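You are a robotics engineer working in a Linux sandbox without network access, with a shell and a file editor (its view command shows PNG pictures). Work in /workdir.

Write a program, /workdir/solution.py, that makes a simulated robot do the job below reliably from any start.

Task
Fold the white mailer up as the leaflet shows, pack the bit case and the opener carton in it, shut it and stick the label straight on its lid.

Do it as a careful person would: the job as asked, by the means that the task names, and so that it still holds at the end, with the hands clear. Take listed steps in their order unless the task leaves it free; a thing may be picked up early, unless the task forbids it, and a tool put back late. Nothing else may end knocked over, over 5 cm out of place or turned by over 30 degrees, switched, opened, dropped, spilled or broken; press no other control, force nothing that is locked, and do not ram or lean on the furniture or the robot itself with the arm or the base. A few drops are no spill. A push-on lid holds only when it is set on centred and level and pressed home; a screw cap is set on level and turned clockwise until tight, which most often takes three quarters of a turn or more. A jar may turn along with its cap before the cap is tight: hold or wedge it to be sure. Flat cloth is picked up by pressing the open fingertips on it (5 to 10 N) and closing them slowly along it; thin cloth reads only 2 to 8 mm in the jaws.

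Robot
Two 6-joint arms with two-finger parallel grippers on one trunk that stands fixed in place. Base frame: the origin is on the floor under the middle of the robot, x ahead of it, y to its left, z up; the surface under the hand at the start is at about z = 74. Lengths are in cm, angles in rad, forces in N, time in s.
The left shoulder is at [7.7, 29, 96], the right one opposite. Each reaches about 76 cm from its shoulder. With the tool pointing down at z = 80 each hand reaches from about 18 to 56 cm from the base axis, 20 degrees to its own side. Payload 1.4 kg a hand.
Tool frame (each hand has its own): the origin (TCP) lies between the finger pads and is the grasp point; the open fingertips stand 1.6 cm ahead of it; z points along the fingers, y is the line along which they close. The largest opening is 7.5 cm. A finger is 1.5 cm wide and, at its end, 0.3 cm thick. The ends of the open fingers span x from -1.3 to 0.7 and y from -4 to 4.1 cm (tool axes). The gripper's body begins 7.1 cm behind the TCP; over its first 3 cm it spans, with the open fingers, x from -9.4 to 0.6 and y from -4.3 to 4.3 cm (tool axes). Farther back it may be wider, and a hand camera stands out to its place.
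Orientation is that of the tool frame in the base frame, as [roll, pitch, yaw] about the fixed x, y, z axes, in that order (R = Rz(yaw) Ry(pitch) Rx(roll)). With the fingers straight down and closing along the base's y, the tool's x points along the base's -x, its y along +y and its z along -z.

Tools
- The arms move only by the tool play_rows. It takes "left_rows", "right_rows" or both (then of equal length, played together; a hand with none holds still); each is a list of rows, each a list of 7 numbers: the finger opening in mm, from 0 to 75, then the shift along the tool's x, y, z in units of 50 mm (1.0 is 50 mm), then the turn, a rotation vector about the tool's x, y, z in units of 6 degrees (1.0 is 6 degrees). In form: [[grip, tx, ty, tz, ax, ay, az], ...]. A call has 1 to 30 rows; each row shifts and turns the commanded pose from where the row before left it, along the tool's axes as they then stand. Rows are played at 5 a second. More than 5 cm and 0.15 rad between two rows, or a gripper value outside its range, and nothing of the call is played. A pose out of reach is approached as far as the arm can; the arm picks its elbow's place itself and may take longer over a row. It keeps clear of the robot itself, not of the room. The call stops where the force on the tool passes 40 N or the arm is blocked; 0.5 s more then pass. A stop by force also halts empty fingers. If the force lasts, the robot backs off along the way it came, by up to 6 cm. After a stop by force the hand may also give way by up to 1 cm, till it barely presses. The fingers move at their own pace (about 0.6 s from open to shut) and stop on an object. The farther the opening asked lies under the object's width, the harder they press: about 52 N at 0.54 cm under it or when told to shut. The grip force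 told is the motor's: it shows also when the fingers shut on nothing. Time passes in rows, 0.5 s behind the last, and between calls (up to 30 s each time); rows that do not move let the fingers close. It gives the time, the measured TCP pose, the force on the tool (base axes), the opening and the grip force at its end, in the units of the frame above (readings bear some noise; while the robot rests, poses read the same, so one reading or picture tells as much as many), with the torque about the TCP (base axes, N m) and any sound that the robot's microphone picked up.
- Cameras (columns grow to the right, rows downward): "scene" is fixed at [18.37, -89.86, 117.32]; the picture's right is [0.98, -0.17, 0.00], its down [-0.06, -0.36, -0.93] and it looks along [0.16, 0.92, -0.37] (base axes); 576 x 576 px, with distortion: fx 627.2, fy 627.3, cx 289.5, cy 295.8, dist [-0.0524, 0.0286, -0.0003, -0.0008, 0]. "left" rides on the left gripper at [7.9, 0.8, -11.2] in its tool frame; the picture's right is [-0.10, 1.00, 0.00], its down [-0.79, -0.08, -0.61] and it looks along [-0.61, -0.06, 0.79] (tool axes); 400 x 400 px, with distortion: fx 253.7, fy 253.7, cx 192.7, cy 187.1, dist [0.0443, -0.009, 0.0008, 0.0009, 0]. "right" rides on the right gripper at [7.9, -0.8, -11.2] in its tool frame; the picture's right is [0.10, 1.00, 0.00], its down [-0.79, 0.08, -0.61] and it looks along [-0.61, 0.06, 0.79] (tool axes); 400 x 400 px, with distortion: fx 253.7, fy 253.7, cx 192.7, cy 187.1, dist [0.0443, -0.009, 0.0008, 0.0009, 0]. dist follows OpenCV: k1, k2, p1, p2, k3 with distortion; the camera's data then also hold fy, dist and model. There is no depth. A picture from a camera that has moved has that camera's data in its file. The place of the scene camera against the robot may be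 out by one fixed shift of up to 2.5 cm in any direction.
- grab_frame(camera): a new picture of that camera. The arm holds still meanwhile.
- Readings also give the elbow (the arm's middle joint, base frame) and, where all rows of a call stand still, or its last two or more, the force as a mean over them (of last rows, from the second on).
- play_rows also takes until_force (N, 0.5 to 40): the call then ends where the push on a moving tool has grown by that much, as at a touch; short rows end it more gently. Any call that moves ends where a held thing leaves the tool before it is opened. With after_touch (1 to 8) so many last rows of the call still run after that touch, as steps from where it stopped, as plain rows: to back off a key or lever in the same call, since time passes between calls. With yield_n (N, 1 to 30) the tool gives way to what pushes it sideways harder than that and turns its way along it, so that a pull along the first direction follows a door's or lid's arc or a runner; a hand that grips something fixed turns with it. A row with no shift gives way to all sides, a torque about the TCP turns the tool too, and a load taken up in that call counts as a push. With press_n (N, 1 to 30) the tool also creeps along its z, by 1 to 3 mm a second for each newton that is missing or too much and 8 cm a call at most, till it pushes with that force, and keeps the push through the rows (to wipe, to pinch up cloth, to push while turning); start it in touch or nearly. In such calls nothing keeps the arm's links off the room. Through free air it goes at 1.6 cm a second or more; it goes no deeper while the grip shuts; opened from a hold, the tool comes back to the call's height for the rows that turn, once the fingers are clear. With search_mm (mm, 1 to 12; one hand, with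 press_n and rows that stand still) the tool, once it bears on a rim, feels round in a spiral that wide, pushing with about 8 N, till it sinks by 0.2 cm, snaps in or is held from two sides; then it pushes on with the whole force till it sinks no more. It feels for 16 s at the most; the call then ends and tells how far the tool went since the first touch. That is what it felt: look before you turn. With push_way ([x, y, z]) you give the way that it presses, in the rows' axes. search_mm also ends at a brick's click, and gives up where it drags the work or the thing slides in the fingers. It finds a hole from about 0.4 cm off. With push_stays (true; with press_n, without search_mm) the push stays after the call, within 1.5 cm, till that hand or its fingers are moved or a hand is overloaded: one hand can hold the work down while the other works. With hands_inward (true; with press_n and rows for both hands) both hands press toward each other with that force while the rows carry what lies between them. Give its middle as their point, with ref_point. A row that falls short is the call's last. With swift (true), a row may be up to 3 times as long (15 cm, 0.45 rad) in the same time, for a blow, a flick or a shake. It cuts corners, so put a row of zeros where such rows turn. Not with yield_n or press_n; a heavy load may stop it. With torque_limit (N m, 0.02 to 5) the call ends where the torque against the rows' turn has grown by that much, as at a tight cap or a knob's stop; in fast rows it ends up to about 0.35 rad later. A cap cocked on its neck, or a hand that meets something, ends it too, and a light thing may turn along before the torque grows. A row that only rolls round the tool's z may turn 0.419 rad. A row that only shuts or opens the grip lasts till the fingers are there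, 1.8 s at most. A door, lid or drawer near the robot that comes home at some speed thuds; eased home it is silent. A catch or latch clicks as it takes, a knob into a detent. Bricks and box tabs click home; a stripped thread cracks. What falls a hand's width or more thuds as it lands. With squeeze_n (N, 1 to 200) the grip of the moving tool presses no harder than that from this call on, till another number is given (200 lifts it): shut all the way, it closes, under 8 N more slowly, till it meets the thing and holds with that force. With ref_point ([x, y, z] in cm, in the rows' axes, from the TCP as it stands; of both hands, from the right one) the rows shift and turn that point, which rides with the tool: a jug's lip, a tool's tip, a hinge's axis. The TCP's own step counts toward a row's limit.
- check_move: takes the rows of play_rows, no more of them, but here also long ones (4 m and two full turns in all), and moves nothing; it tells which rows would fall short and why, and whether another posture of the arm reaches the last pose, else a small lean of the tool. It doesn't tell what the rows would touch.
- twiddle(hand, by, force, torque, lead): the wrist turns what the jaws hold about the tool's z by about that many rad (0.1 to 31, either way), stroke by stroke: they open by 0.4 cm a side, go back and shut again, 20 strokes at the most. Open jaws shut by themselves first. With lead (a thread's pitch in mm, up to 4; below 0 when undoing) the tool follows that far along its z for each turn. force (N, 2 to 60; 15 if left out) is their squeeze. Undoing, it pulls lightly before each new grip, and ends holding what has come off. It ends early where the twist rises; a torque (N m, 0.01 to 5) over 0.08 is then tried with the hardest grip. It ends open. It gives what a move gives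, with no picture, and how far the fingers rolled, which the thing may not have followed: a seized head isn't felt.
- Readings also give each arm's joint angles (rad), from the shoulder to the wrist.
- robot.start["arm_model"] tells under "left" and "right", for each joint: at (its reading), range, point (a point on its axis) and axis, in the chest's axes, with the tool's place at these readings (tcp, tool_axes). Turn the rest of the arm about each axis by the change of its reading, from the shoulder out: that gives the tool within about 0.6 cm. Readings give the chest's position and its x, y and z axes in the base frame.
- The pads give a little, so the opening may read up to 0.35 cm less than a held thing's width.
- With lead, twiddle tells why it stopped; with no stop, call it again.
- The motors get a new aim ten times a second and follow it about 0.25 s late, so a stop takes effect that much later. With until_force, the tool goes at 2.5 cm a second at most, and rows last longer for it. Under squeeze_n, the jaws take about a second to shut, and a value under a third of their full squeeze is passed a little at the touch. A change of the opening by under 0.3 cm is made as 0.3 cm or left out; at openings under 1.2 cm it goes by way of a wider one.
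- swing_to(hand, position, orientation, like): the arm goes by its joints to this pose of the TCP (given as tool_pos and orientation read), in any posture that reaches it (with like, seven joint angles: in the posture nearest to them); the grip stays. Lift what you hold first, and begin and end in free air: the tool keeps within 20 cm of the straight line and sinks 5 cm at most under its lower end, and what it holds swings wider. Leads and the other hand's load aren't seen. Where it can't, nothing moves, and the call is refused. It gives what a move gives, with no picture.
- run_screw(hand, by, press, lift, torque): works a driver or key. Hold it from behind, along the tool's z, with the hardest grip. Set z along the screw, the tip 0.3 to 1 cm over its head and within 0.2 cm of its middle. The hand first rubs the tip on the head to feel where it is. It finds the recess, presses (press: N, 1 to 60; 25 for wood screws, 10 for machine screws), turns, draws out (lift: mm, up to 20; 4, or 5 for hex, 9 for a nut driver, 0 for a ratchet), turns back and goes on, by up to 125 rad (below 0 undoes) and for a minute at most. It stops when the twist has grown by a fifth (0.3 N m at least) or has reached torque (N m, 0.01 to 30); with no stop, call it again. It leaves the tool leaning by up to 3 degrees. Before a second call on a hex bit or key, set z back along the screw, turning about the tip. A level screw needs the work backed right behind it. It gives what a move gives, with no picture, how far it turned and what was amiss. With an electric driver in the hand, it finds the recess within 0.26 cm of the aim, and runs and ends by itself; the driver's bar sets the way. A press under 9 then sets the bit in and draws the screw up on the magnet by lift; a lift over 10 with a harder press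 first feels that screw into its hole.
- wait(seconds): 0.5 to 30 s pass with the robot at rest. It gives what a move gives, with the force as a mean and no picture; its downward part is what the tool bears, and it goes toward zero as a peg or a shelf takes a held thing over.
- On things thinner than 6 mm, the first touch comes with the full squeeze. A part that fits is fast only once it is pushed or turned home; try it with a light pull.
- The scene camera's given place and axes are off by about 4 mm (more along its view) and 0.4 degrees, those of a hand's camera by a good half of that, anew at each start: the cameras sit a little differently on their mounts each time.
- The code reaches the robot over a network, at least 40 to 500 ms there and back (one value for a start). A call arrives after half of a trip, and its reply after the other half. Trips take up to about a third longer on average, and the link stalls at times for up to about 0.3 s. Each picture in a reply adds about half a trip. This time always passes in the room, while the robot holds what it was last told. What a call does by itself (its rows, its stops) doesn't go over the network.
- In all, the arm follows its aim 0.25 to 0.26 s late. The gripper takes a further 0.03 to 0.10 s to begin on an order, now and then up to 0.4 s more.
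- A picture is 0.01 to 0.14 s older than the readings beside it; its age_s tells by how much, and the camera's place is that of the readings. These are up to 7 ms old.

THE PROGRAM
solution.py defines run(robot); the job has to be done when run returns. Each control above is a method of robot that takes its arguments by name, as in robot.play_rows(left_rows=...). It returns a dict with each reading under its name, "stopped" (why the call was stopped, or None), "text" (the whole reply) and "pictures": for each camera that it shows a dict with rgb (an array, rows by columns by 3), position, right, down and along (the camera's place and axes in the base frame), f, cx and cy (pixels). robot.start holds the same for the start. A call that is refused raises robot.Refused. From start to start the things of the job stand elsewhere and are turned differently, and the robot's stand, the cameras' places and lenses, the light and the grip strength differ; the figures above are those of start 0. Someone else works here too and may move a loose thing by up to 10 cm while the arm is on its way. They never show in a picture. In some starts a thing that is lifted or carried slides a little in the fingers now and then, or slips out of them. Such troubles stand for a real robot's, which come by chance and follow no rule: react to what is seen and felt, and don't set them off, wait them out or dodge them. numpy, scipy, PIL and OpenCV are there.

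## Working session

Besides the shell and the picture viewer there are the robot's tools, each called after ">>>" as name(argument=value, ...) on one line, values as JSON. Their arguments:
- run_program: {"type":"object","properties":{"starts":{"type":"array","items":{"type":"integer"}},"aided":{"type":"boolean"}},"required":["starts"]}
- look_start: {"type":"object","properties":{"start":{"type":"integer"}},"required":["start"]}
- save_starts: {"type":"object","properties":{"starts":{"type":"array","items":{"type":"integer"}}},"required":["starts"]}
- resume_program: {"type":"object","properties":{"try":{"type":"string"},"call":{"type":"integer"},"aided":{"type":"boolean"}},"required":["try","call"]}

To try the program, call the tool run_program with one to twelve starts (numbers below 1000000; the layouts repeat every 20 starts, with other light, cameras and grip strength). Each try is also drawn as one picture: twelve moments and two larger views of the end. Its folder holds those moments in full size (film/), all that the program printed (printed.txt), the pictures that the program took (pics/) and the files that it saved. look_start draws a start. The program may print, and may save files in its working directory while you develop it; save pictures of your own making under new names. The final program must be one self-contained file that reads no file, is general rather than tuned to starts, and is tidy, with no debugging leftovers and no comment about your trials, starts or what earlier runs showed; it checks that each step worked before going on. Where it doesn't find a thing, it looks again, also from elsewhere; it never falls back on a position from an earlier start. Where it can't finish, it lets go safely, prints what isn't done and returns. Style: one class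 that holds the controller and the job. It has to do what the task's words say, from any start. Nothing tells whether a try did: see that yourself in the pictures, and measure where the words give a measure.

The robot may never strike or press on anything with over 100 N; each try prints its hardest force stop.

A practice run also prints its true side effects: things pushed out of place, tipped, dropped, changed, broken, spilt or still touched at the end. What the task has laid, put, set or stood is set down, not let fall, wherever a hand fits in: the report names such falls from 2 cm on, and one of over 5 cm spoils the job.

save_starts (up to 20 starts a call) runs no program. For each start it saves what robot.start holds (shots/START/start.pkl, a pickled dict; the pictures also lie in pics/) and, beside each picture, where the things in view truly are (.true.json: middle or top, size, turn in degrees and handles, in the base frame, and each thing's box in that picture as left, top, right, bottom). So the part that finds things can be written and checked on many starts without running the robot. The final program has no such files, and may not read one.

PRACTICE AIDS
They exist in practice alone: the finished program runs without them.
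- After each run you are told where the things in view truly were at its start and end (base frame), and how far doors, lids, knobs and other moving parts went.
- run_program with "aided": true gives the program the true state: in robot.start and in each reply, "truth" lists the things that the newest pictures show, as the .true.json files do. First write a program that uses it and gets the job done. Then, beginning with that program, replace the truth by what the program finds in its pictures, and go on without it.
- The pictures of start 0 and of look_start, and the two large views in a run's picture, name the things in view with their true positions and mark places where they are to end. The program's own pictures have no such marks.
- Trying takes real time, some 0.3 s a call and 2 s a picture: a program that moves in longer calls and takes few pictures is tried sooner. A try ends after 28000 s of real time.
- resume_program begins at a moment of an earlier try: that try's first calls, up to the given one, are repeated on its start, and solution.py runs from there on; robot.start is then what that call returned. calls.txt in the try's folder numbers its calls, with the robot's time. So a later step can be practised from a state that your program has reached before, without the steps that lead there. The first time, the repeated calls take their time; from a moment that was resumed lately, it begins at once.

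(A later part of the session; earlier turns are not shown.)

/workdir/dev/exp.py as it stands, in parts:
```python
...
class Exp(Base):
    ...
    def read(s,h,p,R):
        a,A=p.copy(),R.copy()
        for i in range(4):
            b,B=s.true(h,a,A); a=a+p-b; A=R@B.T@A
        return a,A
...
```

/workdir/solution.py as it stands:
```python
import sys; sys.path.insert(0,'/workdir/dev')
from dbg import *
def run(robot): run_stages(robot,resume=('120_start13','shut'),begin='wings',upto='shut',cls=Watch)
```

```bash
cd /workdir && sed -n 300,482p src/4_steps.py
```

```text
        self.go(hand, *[front(angle, 0) for angle in (130, 105, 80, 60)], shifted(front(60), y=4 * side, z=4),
                step=1.5, free=True)
        self.folds.update({f'{hand} front ear': 85, f'{hand} back ear': 87})

    def raise_flap(self, hand):
        """The other hand lifts the box for a moment, so that a finger gets under the long side flap."""
        holder, flap = OTHER[hand], [f'{hand} {name}' for name in ('outer', 'top', 'inner')]
        if holder == RIGHT:
            up = front_pinch(80, 6), front_pinch(62), shifted(front_pinch(62), z=3.5)
            down = front_pinch(64), front_pinch(90, 15)
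        else:
            up, down = (side_pinch(LEFT), side_pinch(LEFT, 6.5)), (side_pinch(LEFT), side_pinch(LEFT, force=15))
        self.fly(hand, flap_push(hand, 24, 9, -30), flap_push(hand, 25, 3, -40), flap_push(hand, 24.8, 1, -42),
                 grip=0, step=2.5)
        creased = sum(self.folds[name] for name in flap) > 45
        self.go(holder, *up)
        self.go(hand, flap_push(hand, 15 if creased else 20.6, 0.9, -50), step=1)
        self.go(holder, *down, step=1)
        if not creased:
            self.go(hand, flap_push(hand, 20.2, 2, -50), step=1.2)
            self.folds.update(dict.fromkeys(flap, 6))
            self.look()
            self.expect(sum(self.folds[name] for name in flap) > 7, 'the finger did not get under the side flap')
            self.go(hand, *[flap_push(hand, *place) for place in (
                (19.9, 3.6, -50), (18.2, 2.3, -52), (16.2, 1.1, -54), (15.7, 2.1, -54, 5))], step=0.8)
        self.expect(self.holds(holder, most=1.3), 'the mailer slipped from the fingers')

    def roll_flap(self, hand):
        """One finger stands the flap's outer wall up while the other rolls the rest over the ears and down inside."""
        self.go(hand, flap_push(hand, 14.6, 2.9, -54, 12), flap_push(hand, 12.9, 4.2, -55, 20), step=0.8)
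        for place in ((12.4, 4.6, -55, 24, 20), (11.9, 4.9, -55, 27, 38), (11.4, 5.1, -55, 30, 56)):
            self.go(hand, flap_push(hand, *place), grip=place[-1], step=0.7)
        self.go(hand, *[flap_push(hand, y, z, roll, 33, 60) for y, z, roll in (
            (10.7, 5.1, -45), (10.1, 4.9, -33), (9.8, 4.5, -23))], grip=60, step=0.7)
        for inner, outer in (((4, 5.8), (9.8, 4.3)), ((4.6, 4.2), (9.7, 3.7)), ((5.2, 3.2), (9.8, 3.3)),
                             ((6, 2.4), (9.8, 2.8)), ((6.8, 2.3), (9.8, 2.6))):
            way, grip = astride(hand, inner, outer)
            self.go(hand, way, grip=grip, step=0.5)
        self.go(hand, side_pinch(hand, 2.4, y=8.6, roll=5), grip=0)
        self.go(hand, side_pinch(hand, 2.4), step=0.15)
        self.expect(self.holds(hand, 0.7, 1.3), f'the {hand} side flap did not roll over')

    def seat_tabs(self, hand):
        """Guide the double wall between the fingers and press on its top till both its tabs click into the floor."""
        offset = 0.8 * (self.tip(hand)[0][1] - self.aim(hand)[0][1])
        self.box[:2] = to_base(self.box, offset * EY)[:2]
        self.set_grip(13, hand)
        self.go(hand, blend(side_pinch(hand, 3.4), palm_press(hand, 2.6), 0.5), palm_press(hand, 2.4), step=0.7)
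        for grip in (9.5, 8.5, 10.5):
            if self.clicks >= 2:
                break
            self.go(hand, palm_press(hand, 1.4), step=0.3)
            self.set_grip(grip, hand)
            if 10 * self.opening(hand) > grip + 0.5:
                self.set_grip(10 * self.opening(hand), hand)
            for step in range(2, 16):
                self.go(hand, palm_press(hand, 1.4 - 0.08 * step, 2.2 * step), step=0.15)
                if self.clicks >= 2 or np.linalg.norm(self.reading[f'{hand}_contact_force']) > 33:
                    break
            self.go(hand, palm_press(hand, 1.6))
            self.set_grip(13, hand)
        self.set_grip(35, hand)
        self.go(hand, side_pinch(hand, 10.5), free=True)
        angles = (90, 81, 98, 89, 89) if self.clicks >= 2 else (50, 38, 70, 85, 85)
        self.folds.update(zip((f'{hand} {name}' for name in ('outer', 'top', 'inner', 'front ear', 'back ear')), angles),
                          front=89)

    def fold_side(self, hand):
        ears = {f'{hand} {wall} ear': (-40, 0, 45, 85) for wall in ('front', 'back')}
        if self.folds[f'{hand} outer'] < 80:
            (self.hold_by_front if hand == LEFT else self.hold_by_side)()
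            self.withdraw(hand)
            self.look()
            if min(self.folds[ear] for ear in ears) < 65:
                self.fold_ears(hand)
                self.withdraw(hand)
                self.look(ears)
                self.expect(min(self.folds[ear] for ear in ears) > 55, f'the {hand} ears spring back')
            self.clicks = 0
            self.raise_flap(hand)
            self.roll_flap(hand)
            self.seat_tabs(hand)
            self.withdraw(hand)
            self.look(side_doubts(hand))
        self.expect(self.folds[f'{hand} outer'] > 80, f'the {hand} side wall does not lock')

    def hold_by_front(self):
        """The right hand, pinching the front wall, puts the box in its first place and holds it down."""
        if not self.holds(RIGHT):
            self.take_front_wall()
        self.go(RIGHT, front_pinch(92, 1))
        self.box = FIRST_PLACE + (1, 0, 0)
        self.go(RIGHT, front_pinch(92, 1), front_pinch(92, 15), step=1)

    def hold_by_side(self, target=SECOND_PLACE):
        """The left hand, pinching the side wall, takes the box to the target frame and holds it down."""
        if not self.holds(LEFT, 0.6, 1.3):
            self.fly(LEFT, side_pinch(LEFT, 11), side_pinch(LEFT, 8), grip=35)
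            self.go(LEFT, side_pinch(LEFT))
            self.pinch(LEFT, 'the side wall', 0.6, 1.3)
        if self.holds(RIGHT):
            self.go(RIGHT, front_pinch(90), grip=30)
            self.go(RIGHT, front_pinch(90, radius=9), (vec(-8, -16, 14), tool(45, 20)), free=True)
        elif target[1] < self.box[1]:
            self.fly(RIGHT, sided(RIGHT, *PARKED), frame=target)
        self.go(LEFT, side_pinch(LEFT, 3.6))
        self.box = target.copy()
        self.go(LEFT, side_pinch(LEFT, 3.6), side_pinch(LEFT), side_pinch(LEFT, force=12), step=2)
        self.expect(self.holds(LEFT, 0.6, 1.3), 'the side wall slipped from the fingers')

    # ------------------------------------------------------------ tuck flap, packing, wings, shutting

    def crease_tuck(self):
        self.withdraw(RIGHT, to=PARKED)
        self.hold_by_side(TUCK_PLACE)
        self.withdraw(RIGHT)
        self.look()
        back, lid = self.lid_angles()
        self.fly(RIGHT, tuck_pinch(back, lid, 32, 4, -16), tuck_pinch(back, lid, 32, y=-11), grip=75, step=2.5)
        self.go(RIGHT, tuck_pinch(back, lid, 32), step=1.5)
        self.pinch(RIGHT, 'the tuck flap')
        self.go(RIGHT, *[tuck_pinch(back, lid + (47 - lid) * part, 32 + 78 * part) for part in np.linspace(0.1, 1, 10)])
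        self.wait(3)
        self.go(RIGHT, *[tuck_pinch(back, 47 + (lid - 47) * part, 110 - 48 * part) for part in np.linspace(0.2, 1, 5)])
        self.set_grip(30, RIGHT)
        self.go(RIGHT, tuck_pinch(back, lid, 62, 5, -12), free=True)
        self.folds['tuck'] = 58
        self.withdraw(RIGHT)
        self.look({'tuck': (0, 20, 40, 60)})
        self.expect(self.folds['tuck'] > 45, 'the tuck flap springs back')

    def stand_box(self):
        """Leave the box standing in its last place, with both hands free to look at it."""
        self.withdraw(*[hand for hand in HANDS if not self.holds(hand, most=1.3)])
        if not self.holds(LEFT, most=1.3):
            self.look()
        if self.holds(LEFT, most=1.3) or (np.abs(self.box - LAST_PLACE) > (2.5, 3.5, 10)).any():
            self.hold_by_side(LAST_PLACE)
            self.go(LEFT, side_pinch(LEFT))
            self.set_grip(35, LEFT)
            self.go(LEFT, side_pinch(LEFT, 11), free=True)
            self.withdraw(*HANDS)
            self.look()

    def packing_place(self):
        return vec(*to_base(self.box, 0.3 * EX)[:2], self.box[2] - 90)

    def pack(self, name):
        self.stand_box()
        self.withdraw(RIGHT, to=PARKED)
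        if np.linalg.norm(self.items[name][:2] - self.box[:2]) > 7:
            axes, place = self.pick(name, self.packing_place())
            beside = to_frame(place, to_base(self.box, (-2, 20.5, 3.7))), axes
            self.carry([*self.swing(LEFT, beside, place), shifted(beside, z=6), (9.7 * EZ, axes)], place)
            self.set_down(place, LEVELS[name])
        else:
            self.fly(LEFT, (12 * EZ, tool(-90, 0)), grip=75)
        seen = spot(self.shoot(LEFT), name, LEVELS[name])
        self.go(LEFT, shifted(self.aim(LEFT), x=-1, y=18), step=4, free=True)
        if not seen or np.linalg.norm(seen[0][:2] - self.box[:2]) > 5:
            self.items[name] = vec(*to_base(self.box, 20 * EY)[:2], 0)
            self.expect(False, f'the {name} is not in the box')

    def centre_carton(self):
        """Take the packed carton up again and put it in the middle, where the lid's wings pass its ends."""
        name, place, axes = 'opener carton', self.packing_place(), tool(0, 15)
        approach = [(to_frame(place, to_base(self.box, point)), axes) for point in ((-4, 14, 13), (-3, 0, 12))]
        self.withdraw(RIGHT, to=PARKED)
        self.fly(LEFT, *approach, (8 * EZ, axes), grip=66, frame=place)
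        seen = spot(self.shoot(LEFT), name, LEVELS[name])
        self.expect(seen and abs(wrap(seen[0][2] - place[2], 180)) < 20, f'the {name} does not lie along the box')
        carton = vec(*to_base(place, to_frame(place, (*seen[0][:2], TABLE)) * EY)[:2], place[2])
        carton[2] += wrap(seen[0][2] - place[2], 180)
        self.go(LEFT, (8 * EZ, axes), ((LEVELS[name] + 0.7) * EZ, axes), step=0.5, frame=carton, until_force=15)
        self.lift(name, carton, axes, LEVELS[name])
        self.carry([((LEVELS[name] + 3.7) * EZ, axes)], place)
        self.set_down(place, LEVELS[name])
        self.go(LEFT, *approach[::-1], free=True, frame=place)
        self.withdraw(*HANDS)
        self.look()

    def crease_wings(self):
        """Pinch both wings and twist each in turn, while the other hand steadies the lid."""
```

```bash
cd /workdir && cat src/3_control.py
```

```text
# ---------------------------------------------------------------- the job

# Left-hand poses (point, yaw, pitch, roll) from which the flat blank is seen; the right hand mirrors them.
WIDE_STATIONS = [((11, 12, 13), 10, 10, 0), ((-4, 20, 16), 5, 0, -55), ((-4, 15, 17), -40, 40, 5),
                 ((4, 24, 15), -50, 55, 0), ((12, 16, 13), -105, 0, 10)]
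CLOSE_STATIONS = [((0, 12, 7), -100, 25, -20), ((14, 17, 10), -105, -10, 0), ((12, 9, 10), -110, 40, 5),
                  ((-8, 21, 20), -60, 40, 20), ((7, 10, 6), -30, 50, 15), ((6, 15, 9), 20, 65, -5),
                  ((7, 7, 10), 25, 45, -60), ((-10, 7, 11), 5, -10, -45)]
LOOKOUT = ((-1, 21, 15), -70, 25, 0)
OTHER_LOOKOUTS = ((-3, 20, 21), -55, 5, 0), ((2, 27, 19), -70, 20, 0)
PARKED = ((-3, 36, 18), -60, 30, 0)

# Where the mailer is put to raise its lid, to fold the walls and the left side, the right side, the tuck flap, the rest.
FLAT_PLACE, FIRST_PLACE, SECOND_PLACE = vec(28.3, 0, 0), vec(39, 3, 8), vec(38, 16.5, 0)
TUCK_PLACE, LAST_PLACE = vec(37, 3, 0), vec(39, 9, 7)

# Grip force for what is packed, in the order of packing, and where along the label the fingertips take it.
ITEMS = {'bit case': 20, 'opener carton': 10}
LABEL_GRIP = -2.5

WING_DOUBTS = {'left wing': (2, 15, 30)}
WINGS_DOUBTS = {'lid': range(-30, 46, 15), 'left wing': (10, 40, 65, 95), 'right wing': (10, 40, 65, 95)}
LID_DOUBTS = {'lid': range(10, 95, 12), 'tuck': (45, 60, 88)}


def side_doubts(hand):
    return {f'{hand} outer': (0, 16, 33, 50, 90), f'{hand} top': (0, 15, 38, 81), f'{hand} inner': (0, 30, 70, 98)}


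class MailerJob:
    def __init__(self, robot):
        self.robot = robot
        self.reading = robot.start
        self.errors = {LEFT: np.zeros(24), RIGHT: np.zeros(24), 'scene': np.zeros(6)}
        self.sightings, self.blank_frames = [], []
        self.wood_hues = {camera: [] for camera in self.errors}
        self.box = ORIGIN.copy()
        self.folds = dict.fromkeys(PANELS, 0.0)
        self.items = {}
        self.carried = self.label_hold = None
        self.clicks = self.carton_offset = 0
        self.grips = {hand: 10 * self.opening(hand) for hand in HANDS}
        self.commanded, self.aims = {}, {}
        for hand in HANDS:
            self.rest(hand)

    # ------------------------------------------------------------ controller

    @staticmethod
    def expect(condition, complaint):
        if not condition:
            raise RuntimeError(complaint)

    def opening(self, hand):
        return self.reading[f'{hand}_opening']

    def read_pose(self, hand):
        return (vec(*self.reading[f'{hand}_tool_pos']),
                Rotation.from_euler('xyz', self.reading[f'{hand}_orientation']).as_matrix())

    def corrected(self, hand, tcp, axes):
        q = inverse(hand, tcp, axes)[0]
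        return true_pose(hand, q, gravity_torques(hand, q), self.errors[hand])

    def tip(self, hand, frame=None):
        """The way at which the hand is, in the given frame or the box frame."""
        frame = self.box if frame is None else frame
        tcp, axes = self.corrected(hand, *self.read_pose(hand))
        return to_frame(frame, tcp + axes @ TIP), rot_z(-frame[2]) @ axes

    def aim(self, hand, frame=None):
        """The way to which the hand was last sent, without its force."""
        frame = self.box if frame is None else frame
        return to_frame(frame, self.aims[hand][0]), rot_z(-frame[2]) @ self.aims[hand][1]

    def rest(self, hand):
        """Take the place where the hand is as the start of its next move."""
        self.commanded[hand] = self.read_pose(hand)
        self.aims[hand] = way_to_base(ORIGIN, self.tip(hand, ORIGIN))

    def command_for(self, hand, tip, axes, force):
        """The pose to ask for so that the soft, misreading arm stands at the tip pose and exerts the force."""
        goal = tip - axes @ TIP
        tcp, turn = goal, axes
        for _ in range(3):
            got = self.corrected(hand, tcp, turn)
            tcp, turn = tcp + goal - got[0], axes @ got[1].T @ turn
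        if not force.any():
            return tcp, turn
        q = inverse(hand, tcp, turn)[0]
        _, _, points, directions = forward(hand, q)
        torques = np.cross(directions, tcp + turn @ TIP - points) @ force / 100
        return forward(hand, q + torques / JOINT_STIFFNESS)[:2]

    def slack(self, hand, ways, frame):
        """How much room (rad) the joints have at these ways; less near the trunk or far aside, where a wall may be."""
        poses = [self.command_for(hand, *way_to_base(frame, way)) for way in ways]
        aside = max(abs(tcp - axes @ WRIST_TO_TCP)[1] for tcp, axes in poses)
        return min(0.25, *(min(inverse(hand, *pose)[1], trunk_gap(*pose) / 12) for pose in poses)) - max(aside - 41, 0) / 100

    def rows_to(self, poses):
        """Rows for each hand that lead from its commanded pose to the given one."""
        gaps = np.array([gap(self.commanded[hand], pose) for hand, pose in poses.items()])
        count = int((gaps / (4.9, 0.147)).max()) + 1
        rows = {hand: [] for hand in poses}
        for hand, pose in poses.items():
            first = last = self.commanded[hand]
            for i in range(count):
                now = blend(first, pose, (i + 1) / count)
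                shift, turn = (now[0] - last[0]) @ last[1], rotation_vector(last[1].T @ now[1])
                rows[hand].append(np.r_[self.grips[hand], shift / 5, np.degrees(turn) / 6].tolist())
                last = now
            self.commanded[hand] = pose
        return rows

    def play(self, path, **options):
        """Play a list of {hand: pose}. Returns why it stopped early, or None."""
        parts = [self.rows_to(poses) for poses in path]
        rows = {hand: [row for part in parts for row in part[hand]] for hand in path[0]}
        for first in range(0, max(map(len, rows.values())), 30):
            self.reading = self.robot.play_rows(
                **{f'{hand}_rows': rows[hand][first:first + 30] for hand in rows}, **options)
            self.clicks += str(self.reading.get('heard')).count('click')
            stop = self.reading['stopped'] or ('out of reach' if 'out of reach' in self.reading['text'] else None)
            if stop:
                for hand in rows:
                    self.rest(hand)
                return str(stop)
        return None

    def move(self, routes, grip=None, step=2.5, free=False, frame=None, loaded=False, **options):
        """Take the hands through their ways together; a shorter route waits at its end.

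        After a move through free air, part of the lag that is left is made up in the next move.
        A loaded move ends where the held thing leaves the hand.
        """
        frame = self.box if frame is None else frame
        path = []
        for leg in range(max(map(len, routes.values()))):
            goals = {hand: way_to_base(frame, ways[min(leg, len(ways) - 1)]) for hand, ways in routes.items()}
            count = 1
            for hand, goal in goals.items():
                distance, turn = gap(self.aims[hand], goal)
                load = np.linalg.norm(goal[2] - self.aims[hand][2])
                count = max(count, *np.ceil([distance / step, (turn + 0.012 * load) / 0.12, load / 5]).astype(int))
            path += [{hand: self.command_for(hand, *blend(self.aims[hand], goal, (i + 1) / count))
                      for hand, goal in goals.items()} for i in range(count)]
            self.aims.update(goals)
        if grip is not None:
            self.grips.update(dict.fromkeys(routes, float(np.clip(grip, 0, 75))))
        stop = self.play(path, **options)
        while stop and ('held thing' in stop or (free and stop == 'out of reach')):
            if loaded:
                return self.wait(0.5)
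            behind = [sum(gap(self.commanded[hand], poses[hand])[0] for hand in routes) for poses in path]
            path = path[np.argmin(behind) + 1:]
            stop = path and self.play(path, **options)
        self.expect(not stop, f'a move was stopped ({stop})')
        self.aims.update(goals)
        if free:
            for hand in routes:
                self.commanded[hand] = blend(self.commanded[hand], self.read_pose(hand), 0.6)

    def go(self, hand, *ways, **options):
        self.move({hand: ways}, **options)

    def both(self, route, **options):
        self.move({hand: route(hand) for hand in HANDS}, **options)

    def swing(self, hand, way, frame=None):
        """Ways from the hand's aim to the given way that are straight in joint space and do not dip."""
        frame = self.box if frame is None else frame
        ends = self.aims[hand], way_to_base(frame, way)
        q = [inverse(hand, end[0] - end[1] @ TIP, end[1])[0] for end in ends]
        ways = []
        for part in (0.25, 0.5, 0.75):
            tcp, axes = forward(hand, q[0] + part * (q[1] - q[0]))[:2]
            tip = tcp + axes @ TIP
            tip[2] = max(tip[2], min(ends[0][0][2], ends[1][0][2]))
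            ways.append((to_frame(frame, tip), rot_z(-frame[2]) @ axes))
        return ways + [way]

    def fly(self, hand, *ways, frame=None, **options):
        """A free move to the first way by the joints, and on through the others."""
        self.go(hand, *self.swing(hand, ways[0], frame), *ways[1:], frame=frame, **{'step': 4, 'free': True, **options})

    def set_grip(self, grip, *hands, **options):
        self.grips.update(dict.fromkeys(hands, float(np.clip(grip, 0, 75))))
        self.play([{hand: self.commanded[hand] for hand in hands}], **options)

    def holds(self, hand, least=0.12, most=0.45):
        return self.grips[hand] == 0 and least <= self.opening(hand) <= most

    def pinch(self, hand, what, least=0.12, most=0.45, **options):
        self.set_grip(0, hand, **options)
        self.expect(self.holds(hand, least, most), f'the {hand} hand missed {what}')

    def press(self, hand, ways, force, **options):
        """Come down on the last of the ways, feel the height there and bear on it."""
        *approach, way = ways
        self.go(hand, *approach, shifted(way, z=1.5), free=True, **options)
        self.go(hand, shifted(way, z=-0.4), step=0.7)
        felt = shifted(way, z=self.tip(hand)[0][2] - way[0][2])
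        self.go(hand, pushing(felt, force))
        missing = force - self.reading[f'{hand}_contact_force'][2]
        if missing > 6:
            self.go(hand, pushing(felt, force + min(missing, 12) - 3))

    def back_out(self, hand):
        """Open a pinch, draw the fingers back along themselves and raise them over the walls."""
        point, axes = self.tip(hand)
        self.go(hand, (point, axes))
        if self.holds(hand, 0.1, 7):
            self.set_grip(10 * self.opening(hand) + 25, hand, squeeze_n=200)
        if point[2] < 15 or abs(point[1]) < 15:
            point = point - 7 * axes[:, 2]
            self.go(hand, (point, axes), (np.maximum(point, (-np.inf, -np.inf, 15)), axes), free=True)

    def wait(self, seconds):
        self.reading = self.robot.wait(seconds=seconds)

    # ------------------------------------------------------------ seeing

    def develop(self, camera, picture):
        """The shot for a picture taken at the present readings."""
        left, _, right = np.linalg.svd(np.c_[picture['right'], picture['down'], picture['along']])
        mount = {'camera': camera, 'eye': vec(*picture['position']), 'axes': left @ right}
        if camera in HANDS:
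            tcp, axes = self.read_pose(camera)
            q = inverse(camera, tcp, axes)[0]
            mount.update(eye=(mount['eye'] - tcp) @ axes, axes=axes.T @ mount['axes'],
                         joints=q, torques=gravity_torques(camera, q))
        shot = {'fy': picture['f'], 'dist': np.zeros(5), **picture, 'mount': mount}
        shot['eye'], shot['axes'] = camera_pose(mount, self.errors[camera])
        hue, shot['green'], shot['light'] = shades(picture['rgb'])
        hues, wood = self.wood_hues[camera], wood_hue(shot, hue)
        if wood is not None and len(hues) < 9:
            hues.append(wood)
        shot['hue'] = hue - (np.median(hues) if hues else -0.4)
        table = (np.abs(shot['hue']) < 0.12) & (shot['light'] > np.log(35))
        for shade, usual in (('green', -0.2), ('light', np.log(110))):
            shot[shade] -= np.median(shot[shade][table]) if table.sum() > 500 else usual
        return shot

    def shoot(self, camera):
        return self.develop(camera, self.robot.grab_frame(camera=camera)['pictures'][camera])

    def withdraw(self, *hands, to=LOOKOUT):
        """Open the hands and take them to where their cameras overlook the mailer."""
        self.move({hand: self.swing(hand, sided(hand, *to)) for hand in hands}, grip=75, step=4, free=True)

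    def shoot_past_fingers(self, camera):
        """A shot in which the camera's own fingers are blacked out."""
        shot = self.shoot(camera)
        if camera in HANDS:
            tips = TIP + np.outer((-0.5, 0.5), self.opening(camera) * EY)
            first, last = np.sort(project({**shot, **shot['mount']}, tips)[:, 0]).astype(int)
            shot['light'][262:] = shot['light'][140:, :first + 8] = shot['light'][140:, last - 8:] = -5
        return shot

    def look(self, doubts=None):
        """Bring the box frame and the folds up to date; if the view is poor, the idle hands look from elsewhere."""
        idle = [hand for hand in HANDS if self.grips[hand] == 75]
        for station in (None, *OTHER_LOOKOUTS):
            if station and idle:
                self.withdraw(*idle, to=station)
            prior = dict(self.folds, x=self.box[0], y=self.box[1], yaw=self.box[2])
            shots = [self.shoot_past_fingers(camera) for camera in self.errors]
            state = fit_mailer(shots, prior, doubts or {})
            if state:
                self.box, self.folds = frame_of(state), {name: state[name] for name in PANELS}
                self.carton_offset = carton_offset(shots, self.box)
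                return
        self.expect(False, 'the mailer is not seen clearly')

    def look_flat(self):
        """Find the flat blank again near where it was."""
        self.withdraw(*HANDS)
        shots = [self.shoot(camera) for camera in self.errors]
        frame, area = match_blank(shots, self.box, 16, 24)
        if area > 800:
            self.box = frame
        else:
            self.find_blank()
            shots = [self.shoot(camera) for camera in self.errors]
        state = flat_state(self.box)
        self.box = frame_of(fit_edges(shots, state, state, {'x': 2, 'y': 2, 'yaw': 4}, (0.15, 0.005), (8, 5, 3, 2))[0])

    def find_blank(self):
        """Search the whole table for the flat blank, if need be from several places."""
        for stand in (None, ((26, 22, 22), -25, 5, 0), ((30, 34, 18), -60, 20, 0), ((34, 12, 24), 0, -5, 0)):
            if stand:
                self.both(lambda hand: self.swing(hand, sided(hand, *stand), ORIGIN),
                          grip=75, step=4, free=True, frame=ORIGIN)
            shots = [self.shoot(camera) for camera in self.errors]
            frame, area = match_blank(shots, vec(35, -5, 0), 28, 60)
            if area > 800:
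                self.box = frame
                return
        self.expect(False, 'the flat mailer was not found')

    def survey(self, stations):
        """Look at the flat blank from the stations and calibrate arms and cameras on it."""
        index = len(self.blank_frames)
        frame = vec(np.clip(self.box[0], 32, 36), np.clip(self.box[1], -8, 8), 0)
        shots = []
        for number, station in enumerate(stations):
            self.both(lambda hand: self.swing(hand, sided(hand, *station), frame),
                      grip=75, step=4, free=True, frame=frame)
            shots += [self.shoot(camera) for camera in (self.errors if number == 1 else HANDS)]
        errors, frames = self.errors, self.blank_frames + [self.box]
        for _ in range(2):
            sightings = []
            for shot in shots:
                shot['eye'], shot['axes'] = camera_pose(shot['mount'], errors[shot['mount']['camera']])
                seen = locate_camera(shot, frames[-1])
                if seen:
                    sightings.append((shot['mount'], index, seen))
            errors, frames, misfits = calibrate(self.sightings + sightings, errors, frames)
        for hand in HANDS:
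            good = sum(mount['camera'] == hand and misfit < 7
                       for (mount, *_), misfit in zip(sightings, misfits[len(self.sightings):]))
            self.expect(good >= 0.7 * len(stations), 'the pictures of the flat mailer do not agree')
        self.sightings += sightings
        self.errors, self.blank_frames, self.box = errors, list(frames), frames[-1].copy()
        for hand in HANDS:
            self.aims[hand] = way_to_base(ORIGIN, self.tip(hand, ORIGIN))

    def overlook(self, hand, point, distance):
        """The way, in the base frame, from which the hand's camera best looks down on the point."""
        def way(yaw, pitch):
            axes = tool(yaw, pitch)
            return point - axes @ (3.5 - 0.3 * distance, 0, distance), axes

        def merit(choice):
            return self.slack(hand, [way(*choice)], ORIGIN) - abs(choice[1] + 15) / 400 - abs(choice[0]) / 3000

        return way(*max(itertools.product(range(-60, 61, 20), range(-15, 46, 10)), key=merit))

    def find(self, hand, name, near=None):
        """Look for a thing on the hand's side of the table, and again from close above till it is seen whole."""
        height = LABEL_HEIGHT if name == 'label' else 0
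        places = [vec(x, SIDE[hand] * y, height) for x, y in ((42, 34), (34, 24), (52, 26), (48, 44), (32, 42))]
        for place in ([] if near is None else [vec(*near[:2], height)]) + places:
            distance = 12 if near is not None and (place[:2] == near[:2]).all() else 22 - height
            for _ in range(4):
                self.fly(hand, self.overlook(hand, place, distance), grip=75, frame=ORIGIN)
                seen = spot(self.shoot_past_fingers(hand) if height else self.shoot(hand), name, height)
                if not seen or seen[1] > 9 or SIDE[hand] * seen[0][1] < 0:
                    break
                if seen[1] < 1 and np.linalg.norm(seen[0][:2] - place[:2]) < 4 and distance == 12:
                    return seen[0]
                place, distance = vec(*seen[0][:2], height), 12
        self.expect(False, f'the {name} was not found')
```

```bash
cd /workdir && cat dev/dbg.py; cat sum.sh lg.sh last.sh
```

```text
"""development harness: logging, checkpoints, truth for look()"""
import sys,os,re,pickle,inspect,builtins,traceback,time,copy
sys.path.insert(0,'/workdir/dev')
import job
from job import *
np.set_printoptions(suppress=True,precision=1,linewidth=220)
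NAME={'front':'front wall','back':'back wall','lid':'lid','tuck':'tuck flap'}
for h in HANDS: NAME.update({f'{h} {a}':f'{h} {b}' for a,b in (('front ear','front ear'),('back ear','back ear'),('wing','lid wing'),('outer','outer wall'),('top','wall top'),('inner','inner wall'))})
SHORT={k:k.replace('left ','L').replace('right ','R').replace('front ear','fe').replace('back ear','be') for k in NAME}
KEYS='prepare clear square back front left right tuck case carton wings shut peel label'.split()
PLUMB={'expect','look','dump','carry','find','survey','shoot_past_fingers','move','go','both','fly','press','set_grip','pinch','withdraw','play','g','<lambda>','log_call','clamp','wait','shoot','<dictcomp>','<listcomp>'}
_log=open('log.txt','w')
def log(*a): builtins.print(*a,file=_log,flush=True)
class Count:
    def __init__(s,r): s._r=r; s.n=0; s.start=r.start; s.Refused=r.Refused; s.truth={}; s.fresh=set(); s.upd(r.start); s.clock=0
    def upd(s,r):
        s.clock=r.get('clock',0) or getattr(s,'clock',0); s.fresh=set()
        for t in r.get('truth') or []: k=t['name'].replace('white mailer ',''); s.truth[k]=t; s.fresh.add(k)
    def __getattr__(s,k):
        f=getattr(s._r,k)
        def g(**kw):
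            s.n+=1; r=f(**kw); s.upd(r); return r
        return g
def true_frame(T):
    m=T['white mailer']; yaw=wrap(m['yaw']+90,180); est=[(yaw,1/0.3)]
    return vec(*m['centre'][:2],yaw)
class Dbg(MailerJob):
    use_truth=True
    def __init__(s,robot):
        super().__init__(Count(robot)); s.anchor=None; s.trace=[]; s.stage=''; s.nlook=0; s.shots=[]; s.last={}
    @property
    def aided(s): return bool(s.robot.truth)
    def true_box(s):
        T=s.robot.truth; f=true_frame(T); ys=[f[2]]; w=[1.]
        for k in ('front wall','back wall','left outer wall','right outer wall'):
            if k in s.robot.fresh:
                a=T[k]['axis']; ys.append(f[2]+wrap(np.degrees(np.arctan2(a[1],a[0]))-f[2],90)); w.append(1.)
        f[2]=np.average(ys,weights=w); return f
    def mine(s,f):
        if s.anchor is None: return f
        t,m=s.anchor; return vec(*to_base(m,to_frame(t,(f[0],f[1],TABLE)))[:2],f[2]+m[2]-t[2])
    def true_state(s):
        T=s.robot.truth; st={k:T[v]['now'] for k,v in NAME.items() if v in T}; st.update(zip(('x','y','yaw'),s.mine(s.true_box()))); return st
    def where(s):
        for f in inspect.stack(0)[1:]:
            if f.function not in PLUMB and f.function!='where': return f'{f.function}:{f.lineno}'
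    def report(s):
        if not s.aided: return ''
        st=s.true_state(); b=frame_of(st); out=[f"{SHORT[k]}{'' if NAME[k] in s.robot.fresh else '?'} {st[k]:.0f}" for k in NAME if k in st and abs(st[k]-s.last.get(k,0))>1.5]
        for k in NAME:
            if k in st and abs(st[k]-s.last.get(k,0))>1.5: s.last[k]=st[k]
        d=np.r_[to_frame(s.box,(b[0],b[1],TABLE))[:2],b[2]-s.box[2]]; tilt=s.robot.truth['white mailer']['tilt']
        for k in ITEMS:
            if k in s.robot.fresh and s.anchor is not None and s.stage in('case','carton','wings','shut'):
                v=s.robot.truth[k]; p=np.r_[to_frame(b,to_base(s.anchor[1],to_frame(s.anchor[0],v['centre']))),wrap(v['yaw']+s.anchor[1][2]-s.anchor[0][2]-b[2]-90,180)]
                if abs(p[1])<6 and np.abs((p-s.last.get(k,99))*(1,1,1,.1)).max()>0.25: out.append(f'{k[0]}{p}'); s.last[k]=p
        if np.abs((d-s.last.get('box',ORIGIN))*(1,1,0.2)).max()>0.15 or tilt: out.append(f'box{d}'+(f't{tilt}' if tilt else '')); s.last['box']=d
        return '| '+' '.join(out) if out else ''
    def log_call(s,hands,stop=None):
        r=s.reading; t=f"{s.robot.n} [{r['clock']:.0f}] {s.where()}"
        for h in hands:
            p,R=s.tip(h); a=s.aim(h); t+=f" {h[0].upper()}{p} e{p-a[0]} F{(rot_z(-s.box[2])@r[h+'_contact_force']).round().astype(int)} o{r[h+'_opening']}"
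        odd=[l[:130] for l in r['text'].split('\n') if not l.startswith(('left_','right_','chest','clock','stops so far','truth')) and 'joints allow' not in l and 'changed by as much' not in l and l.strip()]
        log(re.sub(r'\[ +','[',re.sub(r'  +',' ',t)),s.report(),*(['!!',stop] if stop else []),*odd)
        s.trace.append(dict(n=s.robot.n,stage=s.stage,where=s.where(),box=s.box.copy(),tips={h:s.tip(h,ORIGIN) for h in HANDS},open={h:s.opening(h) for h in HANDS},state=s.true_state() if s.aided else None,
            things={k:s.robot.truth[k] for k in SIZES if k in s.robot.fresh},reading={k:v for k,v in r.items() if k not in('pictures','truth','text')}))
    def play(s,path,**o):
        stop=super().play(path,**o); s.log_call(list(path[0]),stop); return stop
    def wait(s,t): super().wait(t); s.log_call([])
    def shoot(s,c):
        shot=super().shoot(c); s.shots.append(shot); s.fresh_truth=getattr(s,'fresh_truth',set())|s.robot.fresh; return shot
    def dump(s,tag,**kw):
        slim=[{k:v for k,v in x.items() if k not in('hue','green','light')} for x in s.shots]; s.shots=[]; s.nlook+=1
        pickle.dump(dict(shots=slim,stage=s.stage,where=s.where(),hues=s.wood_hues,errors=s.errors,truth=s.true_state() if s.aided else None,fresh=s.fresh_truth,things={k:s.robot.truth.get(k) for k in SIZES},anchor=s.anchor,
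            tips={h:s.tip(h,ORIGIN) for h in HANDS},open={h:s.opening(h) for h in HANDS},**kw),open(f'{tag}_{s.robot.n:03d}.pkl','wb')); s.fresh_truth=set()
    def survey(s,stations):
        s.shots=[]; cal=job.calibrate
        def spy(*a):
            out=cal(*a); log('misfits',[m['camera'][0] for m,*_ in a[0]],out[2]); return out
        job.calibrate=spy
        try: super().survey(stations)
        finally: job.calibrate=cal; s.dump('survey',box=s.box.copy())
        if s.aided: s.anchor=(s.true_box(),s.box.copy()); log('anchor',s.anchor)
        for h in HANDS: log(h,np.degrees(s.errors[h][:6]),s.errors[h][6:]/ERROR_SPREAD[6:])
    def find(s,hand,name,near=None):
        s.shots=[]
        try:
            f=super().find(hand,name,near)
            if s.aided and name in s.robot.truth:
                t=s.robot.truth[name]; g=s.mine(vec(*t['centre'][:2],t['yaw']+90*(name=='label'))); log('found',name,f,'error',(f-g)[:2].round(2).tolist(),round(wrap(f[2]-g[2],180),1),'pictures',len(s.shots))
            return f
        finally: s.dump('find',name=name)
    def look(s,doubts=None):
        s.shots=[]; prior=dict(s.folds,x=s.box[0],y=s.box[1],yaw=s.box[2]); fe,mo=job.fit_edges,job.match_outline; q=[]
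        def spy(*a):
            out=fe(*a); q.append(f'{(np.abs(out[2])<0.7).sum()}/{len(out[2])}'); return out
        def spy2(*a):
            out=mo(*a); q.append(f'w{out[1]:.2f}'); return out
        job.fit_edges,job.match_outline=spy,spy2
        try: super().look(doubts)
        finally:
            job.fit_edges,job.match_outline=fe,mo; s.dump('look',prior=prior,doubts=doubts,result=dict(s.folds,x=s.box[0],y=s.box[1],yaw=s.box[2]))
            t=f"{s.robot.n} LOOK {s.where()} {s.box} "+' '.join(f'{SHORT[k]}{v:.0f}' for k,v in s.folds.items() if k in SHORT and abs(v-prior[k])>2.5)+' '+' '.join(q)+(f' off{s.carton_offset:.1f}' if getattr(s,'carton_offset',0) else '')
            if s.aided:
                st=s.true_state(); t+=f' ERR {s.box-frame_of(st)} '+' '.join(f'{SHORT[k]}{s.folds[k]-st[k]:+.0f}' for k in NAME if k in st and abs(s.folds[k]-st[k])>3.5)
            log(re.sub(r'\[ +','[',re.sub(r'  +',' ',t)))
    def attempt(s,name,*actions):
        def wrapped(a):
            def f():
                try: a()
                except (RuntimeError,s.robot.Refused) as e:
                    log('!!!! FAIL',name,e,[f'{x.name}:{x.lineno}' for x in traceback.extract_tb(e.__traceback__)[1:] if x.name not in PLUMB]); pickle.dump(s.trace,open('trace.pkl','wb'))
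                    s.shots=[]; s.shoot('scene'); s.dump('fail'); raise
            return f
        return super().attempt(name,*map(wrapped,actions))
    def steps(s): return [x for x,k in zip(super().steps(),KEYS) if k in s.todo]
    def complete(s,name,*a):
        s.stage=KEYS[[x[0] for x in MailerJob.steps(s)].index(name)]; s.save(s.stage); return super().complete(name,*a)
    def measure_hold(s,hold):
        s.shots=[]; out=super().measure_hold(hold); n=len(s.shots); s.dump('hold'); t=s.robot.truth.get('label'); p,R=s.tip(RIGHT,ORIGIN); F=R@label_axes(0,hold[2]).T
        log('HOLD',hold,out,'pictures',n,*(['true skew',round(np.degrees(np.arctan2(F[1,0],F[0,0]))+hold[2]-(t['yaw']+90),1),t['centre'],t['tilt'],p] if t else [])); return out
    def stick_label(s):
        try: super().stick_label()
        finally:
            s.dump('done')
            if s.aided: t=s.robot.truth['label']; b=s.true_box(); log('LABEL',to_frame(b,t['centre']),round(wrap(t['yaw']+90-b[2],180),1),t['tilt'])
    def look_flat(s):
        super().look_flat(); s.shots=[]; log('FLAT',s.box,s.report())
    def save(s,name):
        d={k:v for k,v in s.__dict__.items() if k not in('robot','trace','shots','reading')}
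        pickle.dump((d,s.robot.n,s.robot.truth),open(f'ck_{name}.pkl','wb')); pickle.dump(s.trace,open('trace.pkl','wb')); log('==',name,'call',s.robot.n)
    def load(s,run,name):
        d,s.robot.n,s.robot.truth=pickle.load(open(f'/workdir/runs/{run}/ck_{name}.pkl','rb')); s.robot.upd(s.robot.start); s.__dict__.update(d); s.fresh_truth=set()
def run_stages(robot,resume=None,upto='label',cls=Dbg,begin=None,**attrs):
    j=cls(robot); first=0
    if resume: j.load(*resume); first=KEYS.index(begin or resume[1])
    j.__dict__.update(attrs); j.todo=KEYS[first:KEYS.index(upto)+1]
    try: j.run(); j.save('end')
    except Exception as e:
        log(traceback.format_exc()[-900:]); print('CRASH',j.stage,repr(e)); pickle.dump(j.trace,open('trace.pkl','wb'))

class Watch(Dbg):
    """keeps the truth fresh with scene pictures in the named methods"""
    watch=('swing_lid',)
    def play(s,path,**o):
        stop=MailerJob.play(s,path,**o)
        if s.where().split(':')[0] in s.watch: r=s.reading; s.robot.grab_frame(camera='scene'); s.reading=r
        s.log_call(list(path[0]),stop); return stop
#!/bin/bash
# sum.sh RUN : stages, failures and label result for every start of a run
for d in /workdir/runs/$1_start*; do echo "## ${d##*/}: $(grep '^==' $d/log.txt | awk '{printf "%s:%s ",$2,$4}')"; grep -h '^!!!!\|^LABEL\|^HOLD\|leant\|thud\|Traceback' $d/log.txt | cut -c1-${W:-190} | head -${N:-12}; done
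#!/bin/bash
# lg.sh RUN START FROM [TO]
sed -n "/^== $3 /,/^== ${4:-zzz} /p" /workdir/runs/$1_start$2/log.txt | grep -v '^misfits\|^$' | sed 's/\. / /g; s/\.\]/]/g; s/-0 /0 /g; s/-0\]/0]/g; s/ e\[0 0 0 *\]//g' | cut -c1-${W:-200}
#!/bin/bash
for r in $(ls -d /workdir/runs/* | tail -${1:-1}); do echo $r; sed 's/\. / /g; s/\.\]/]/g; s/-0 /0 /g; s/-0\]/0]/g; s/(the readings are from after the stop); the commanded pose is now the measured one//g' $r/log.txt | cut -c1-${W:-170}; done
```

```bash
cd /workdir && cp dev/job.py solution.py && python3 -c "import ast;ast.parse(open('solution.py').read())"
```

```text
(no output)
```

>>> run_program(starts=[16,18])

```text
start 16: the program ran to its end; ended at 869 s after 504 calls; force stops 0; side effects: none; picture: runs/122_start16/film.png
truly, at the start (base frame, cm): white mailer middle [28.6, -7.8, 74.1], turned -104.0 degrees; bit case middle [32.8, 22.7, 74.9], turned 145.0 degrees; white mailer inside top [29.0, -7.8, 74.3], turned -104.0 degrees; opener carton middle [45.7, 32.7, 74.9], turned 54.0 degrees; label middle [40.2, -45.8, 81.5], turned -78.0 degrees; white mailer right back ear middle [34.0, -20.8, 74.1], turned to 0.0 degrees (shut 90.0, open 0.0); white mailer right lid wing middle [42.5, -22.1, 74.1], turned to 0.0 degrees (shut 90.0, open 0.0); white mailer back wall middle [36.9, -9.8, 74.1], turned to -0.0 degrees (shut 90.0, open 0.0); white mailer right outer wall middle [25.6, -19.9, 74.1], turned to -0.0 degrees (shut 90.0, open 0.0); white mailer right wall top middle [24.8, -23.3, 74.1], turned to 0.0 degrees (shut 90.0, open 0.0); white mailer lid middle [45.1, -11.8, 74.1], turned to -0.0 degrees (shut 90.0, open 0.0); white mailer left front ear middle [23.2, 5.3, 74.1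], turned to -0.0 degrees (shut 90.0, open 0.0); white mailer left wall top middle [32.5, 7.8, 74.1], turned to 0.0 degrees (shut 90.0, open 0.0); white mailer left outer wall middle [31.6, 4.4, 74.1], turned to -0.0 degrees (shut 90.0, open 0.0); white mailer left inner wall middle [33.3, 11.1, 74.1], turned to 0.0 degrees (shut 90.0, open 0.0); white mailer right inner wall middle [23.9, -26.6, 74.1], turned to 0.0 degrees (shut 90.0, open 0.0)
truly, at the end (base frame, cm): white mailer middle [38.9, 10.6, 74.1], turned -78.0 degrees; label middle [39.0, 8.5, 80.4], turned -79.0 degrees; white mailer right wall top middle [40.7, 1.8, 80.5], turned to 79.9 degrees (shut 90.0, open 0.0); white mailer left wall top middle [37.0, 19.5, 80.5], turned to 76.5 degrees (shut 90.0, open 0.0); white mailer right outer wall middle [40.8, 1.5, 77.3], turned to 89.6 degrees (shut 90.0, open 0.0); white mailer left outer wall middle [36.9, 19.8, 77.3], turned to 89.7 degrees (shut 90.0, open 0.0); white mailer right inner wall middle [40.7, 2.2, 77.5], turned to 99.3 degrees (shut 90.0, open 0.0); white mailer right lid wing middle [40.7, 2.8, 77.9], turned to 94.1 degrees (shut 90.0, open 0.0); white mailer left inner wall middle [37.1, 19.1, 77.5], turned to 102.7 degrees (shut 90.0, open 0.0); white mailer left lid wing middle [37.4, 18.3, 77.9], turned to 98.8 degrees (shut 90.0, open 0.0); white mailer lid middle [38.9, 10.7, 80.2], turned to 92.0 degrees (shut 90.0, open 0.0); white mailer tuck flap middle [33.9, 9.6, 77.2], turned to 87.5 degrees (shut 90.0, open 0.0); white mailer front wall middle [33.5, 9.5, 77.3], turned to 88.7 degrees (shut 90.0, open 0.0); white mailer back wall middle [44.1, 11.7, 77.3], turned to 90.5 degrees (shut 90.0, open 0.0); white mailer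 leaflet middle [71.8, -7.2, 87.3], turned -86.0 degrees; label feeder middle [44.4, -44.9, 77.7], turned -78.0 degrees
truly, parts that move: white mailer right back ear turns from 90 (shut) to 0 (open) degrees: 0 at the start, -76.6 to 152.9 on the way, 89.5 at the end; white mailer right lid wing turns from 90 (shut) to 0 (open) degrees: 0 at the start, 0 to 162.7 on the way, 94.1 at the end; white mailer back wall turns from 90 (shut) to 0 (open) degrees: -0 at the start, -0 to 162.3 on the way, 90.5 at the end; white mailer right outer wall turns from 90 (shut) to 0 (open) degrees: -0 at the start, -0 to 90.4 on the way, 89.6 at the end; white mailer right wall top turns from 90 (shut) to 0 (open) degrees: 0 at the start, 0 to 89.3 on the way, 79.9 at the end; white mailer lid turns from 90 (shut) to 0 (open) degrees: -0 at the start, -54.1 to 92.4 on the way, 92 at the end; white mailer left front ear turns from 90 (shut) to 0 (open) degrees: -0 at the start, -71.6 to 137.7 on the way, 89.5 at the end; white mailer left wall top turns from 90 (shut) to 0 (open) degrees: 0 at the start, 0 to 80.2 on the way, 76.5 at the end

start 18: the program ran to its end; ended at 837 s after 479 calls; force stops 0; side effects: none; picture: runs/122_start18/film.png
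truly, at the start (base frame, cm): white mailer middle [32.4, -14.1, 74.1], turned -94.0 degrees; bit case middle [30.2, 26.9, 74.9], turned -120.0 degrees; white mailer inside top [32.8, -14.1, 74.3], turned -94.0 degrees; opener carton middle [43.7, 27.2, 74.9], turned -145.0 degrees; label middle [37.3, -42.8, 81.5], turned -74.0 degrees; white mailer left inner wall middle [33.9, 5.3, 74.1], turned to 0.0 degrees (shut 90.0, open 0.0); white mailer left wall top middle [33.6, 1.9, 74.1], turned to 0.0 degrees (shut 90.0, open 0.0); white mailer left outer wall middle [33.4, -1.6, 74.1], turned to -0.0 degrees (shut 90.0, open 0.0); white mailer left front ear middle [24.9, -2.1, 74.1], turned to -0.0 degrees (shut 90.0, open 0.0); white mailer front wall middle [23.9, -13.4, 74.1], turned to 0.0 degrees (shut 90.0, open 0.0); white mailer left back ear middle [41.7, -3.4, 74.1], turned to 0.0 degrees (shut 90.0, open 0.0); white mailer back wall middle [41.0, -14.7, 74.1], turned to -0.0 degrees (shut 90.0, open 0.0); white mailer right outer wall middle [31.5, -26.5, 74.1], turned to -0.0 degrees (shut 90.0, open 0.0); white mailer right front ear middle [23.2, -24.8, 74.1], turned to -0.0 degrees (shut 90.0, open 0.0); white mailer right back ear middle [39.9, -26.0, 74.1], turned to 0.0 degrees (shut 90.0, open 0.0); white mailer right wall top middle [31.2, -30.0, 74.1], turned to 0.0 degrees (shut 90.0, open 0.0)
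truly, at the end (base frame, cm): white mailer middle [38.4, 9.7, 74.1], turned -79.0 degrees; label middle [38.6, 7.7, 80.4], turned -80.0 degrees; white mailer right wall top middle [40.2, 0.8, 80.5], turned to 80.0 degrees (shut 90.0, open 0.0); white mailer left wall top middle [36.7, 18.5, 80.5], turned to 78.1 degrees (shut 90.0, open 0.0); white mailer right outer wall middle [40.2, 0.5, 77.3], turned to 89.6 degrees (shut 90.0, open 0.0); white mailer left outer wall middle [36.6, 18.9, 77.3], turned to 89.7 degrees (shut 90.0, open 0.0); white mailer right inner wall middle [40.1, 1.2, 77.5], turned to 99.3 degrees (shut 90.0, open 0.0); white mailer right lid wing middle [40.1, 1.9, 77.9], turned to 95.3 degrees (shut 90.0, open 0.0); white mailer left inner wall middle [36.8, 18.2, 77.5], turned to 101.1 degrees (shut 90.0, open 0.0); white mailer lid middle [38.5, 9.7, 80.2], turned to 91.5 degrees (shut 90.0, open 0.0); white mailer tuck flap middle [33.4, 8.7, 77.2], turned to 88.0 degrees (shut 90.0, open 0.0); white mailer front wall middle [33.1, 8.6, 77.3], turned to 89.4 degrees (shut 90.0, open 0.0); white mailer back wall middle [43.7, 10.7, 77.3], turned to 91.0 degrees (shut 90.0, open 0.0); white mailer leaflet middle [72.2, -5.7, 87.3], turned -83.0 degrees; label feeder middle [41.4, -41.6, 77.7], turned -74.0 degrees
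truly, parts that move: white mailer left inner wall turns from 90 (shut) to 0 (open) degrees: 0 at the start, 0 to 119.8 on the way, 101.1 at the end; white mailer left wall top turns from 90 (shut) to 0 (open) degrees: 0 at the start, 0 to 81.1 on the way, 78.1 at the end; white mailer left outer wall turns from 90 (shut) to 0 (open) degrees: -0 at the start, -0 to 90.4 on the way, 89.7 at the end; white mailer left front ear turns from 90 (shut) to 0 (open) degrees: -0 at the start, -67.8 to 145.4 on the way, 89.5 at the end; white mailer front wall turns from 90 (shut) to 0 (open) degrees: 0 at the start, 0 to 157.9 on the way, 89.4 at the end; white mailer left back ear turns from 90 (shut) to 0 (open) degrees: 0 at the start, -76.5 to 148.1 on the way, 89.5 at the end; white mailer back wall turns from 90 (shut) to 0 (open) degrees: -0 at the start, -0 to 162.2 on the way, 91 at the end; white mailer right outer wall turns from 90 (shut) to 0 (open) degrees: -0 at the start, -0 to 90.4 on the way, 89.6 at the end
```

View /workdir/runs/122_start16/film.png

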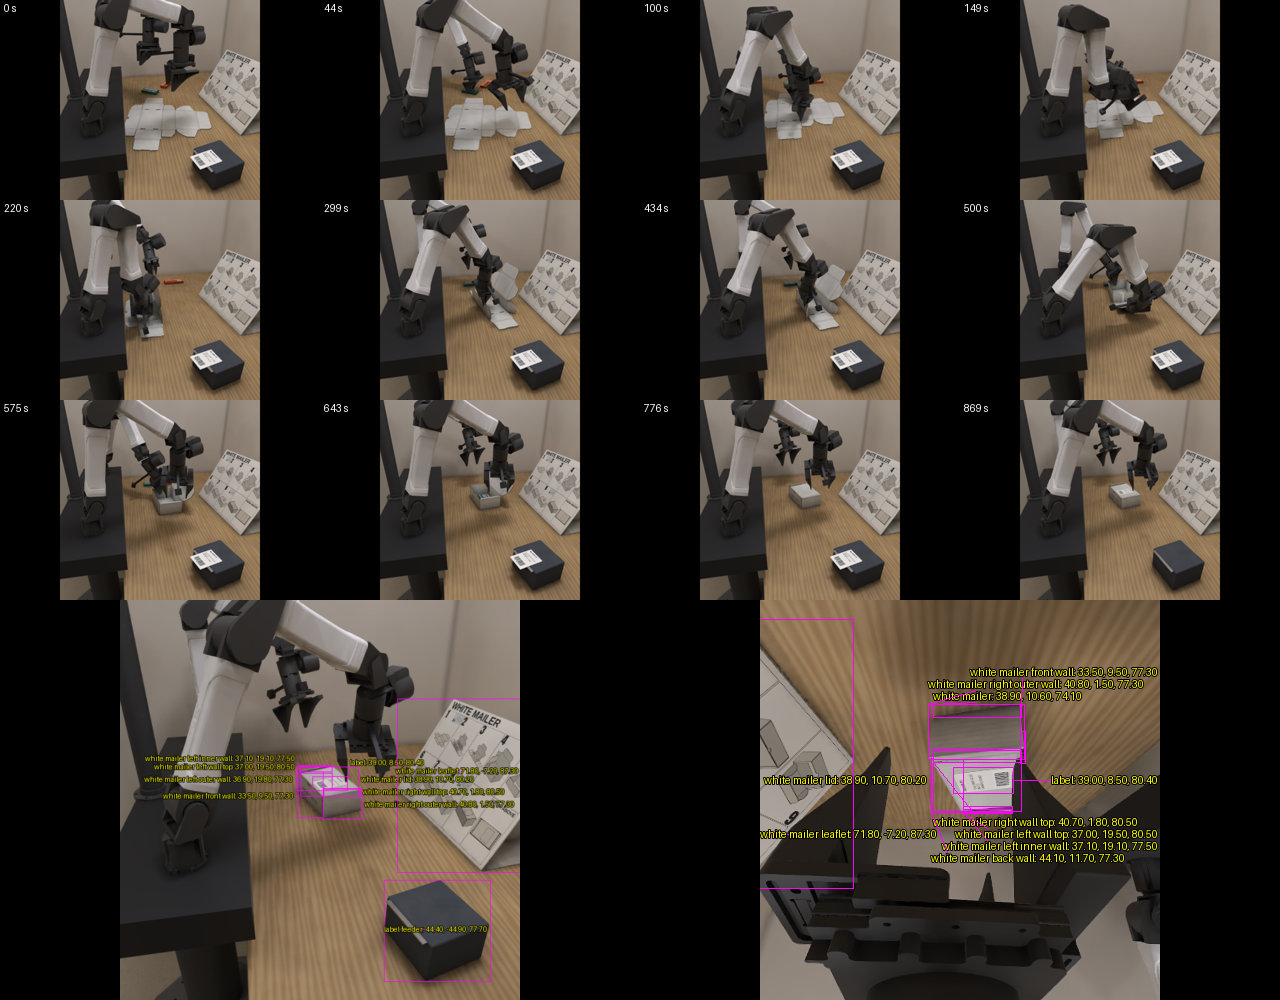

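```bash
cd /workdir && for s in 16 18; do echo "## $s"; cat runs/122_start$s/printed.txt; ls runs/122_start$s; done
```

```text
## 16
calls.txt
film
film.png
pics
printed.txt
solution.py
## 18
calls.txt
film
film.png
pics
printed.txt
solution.py
```

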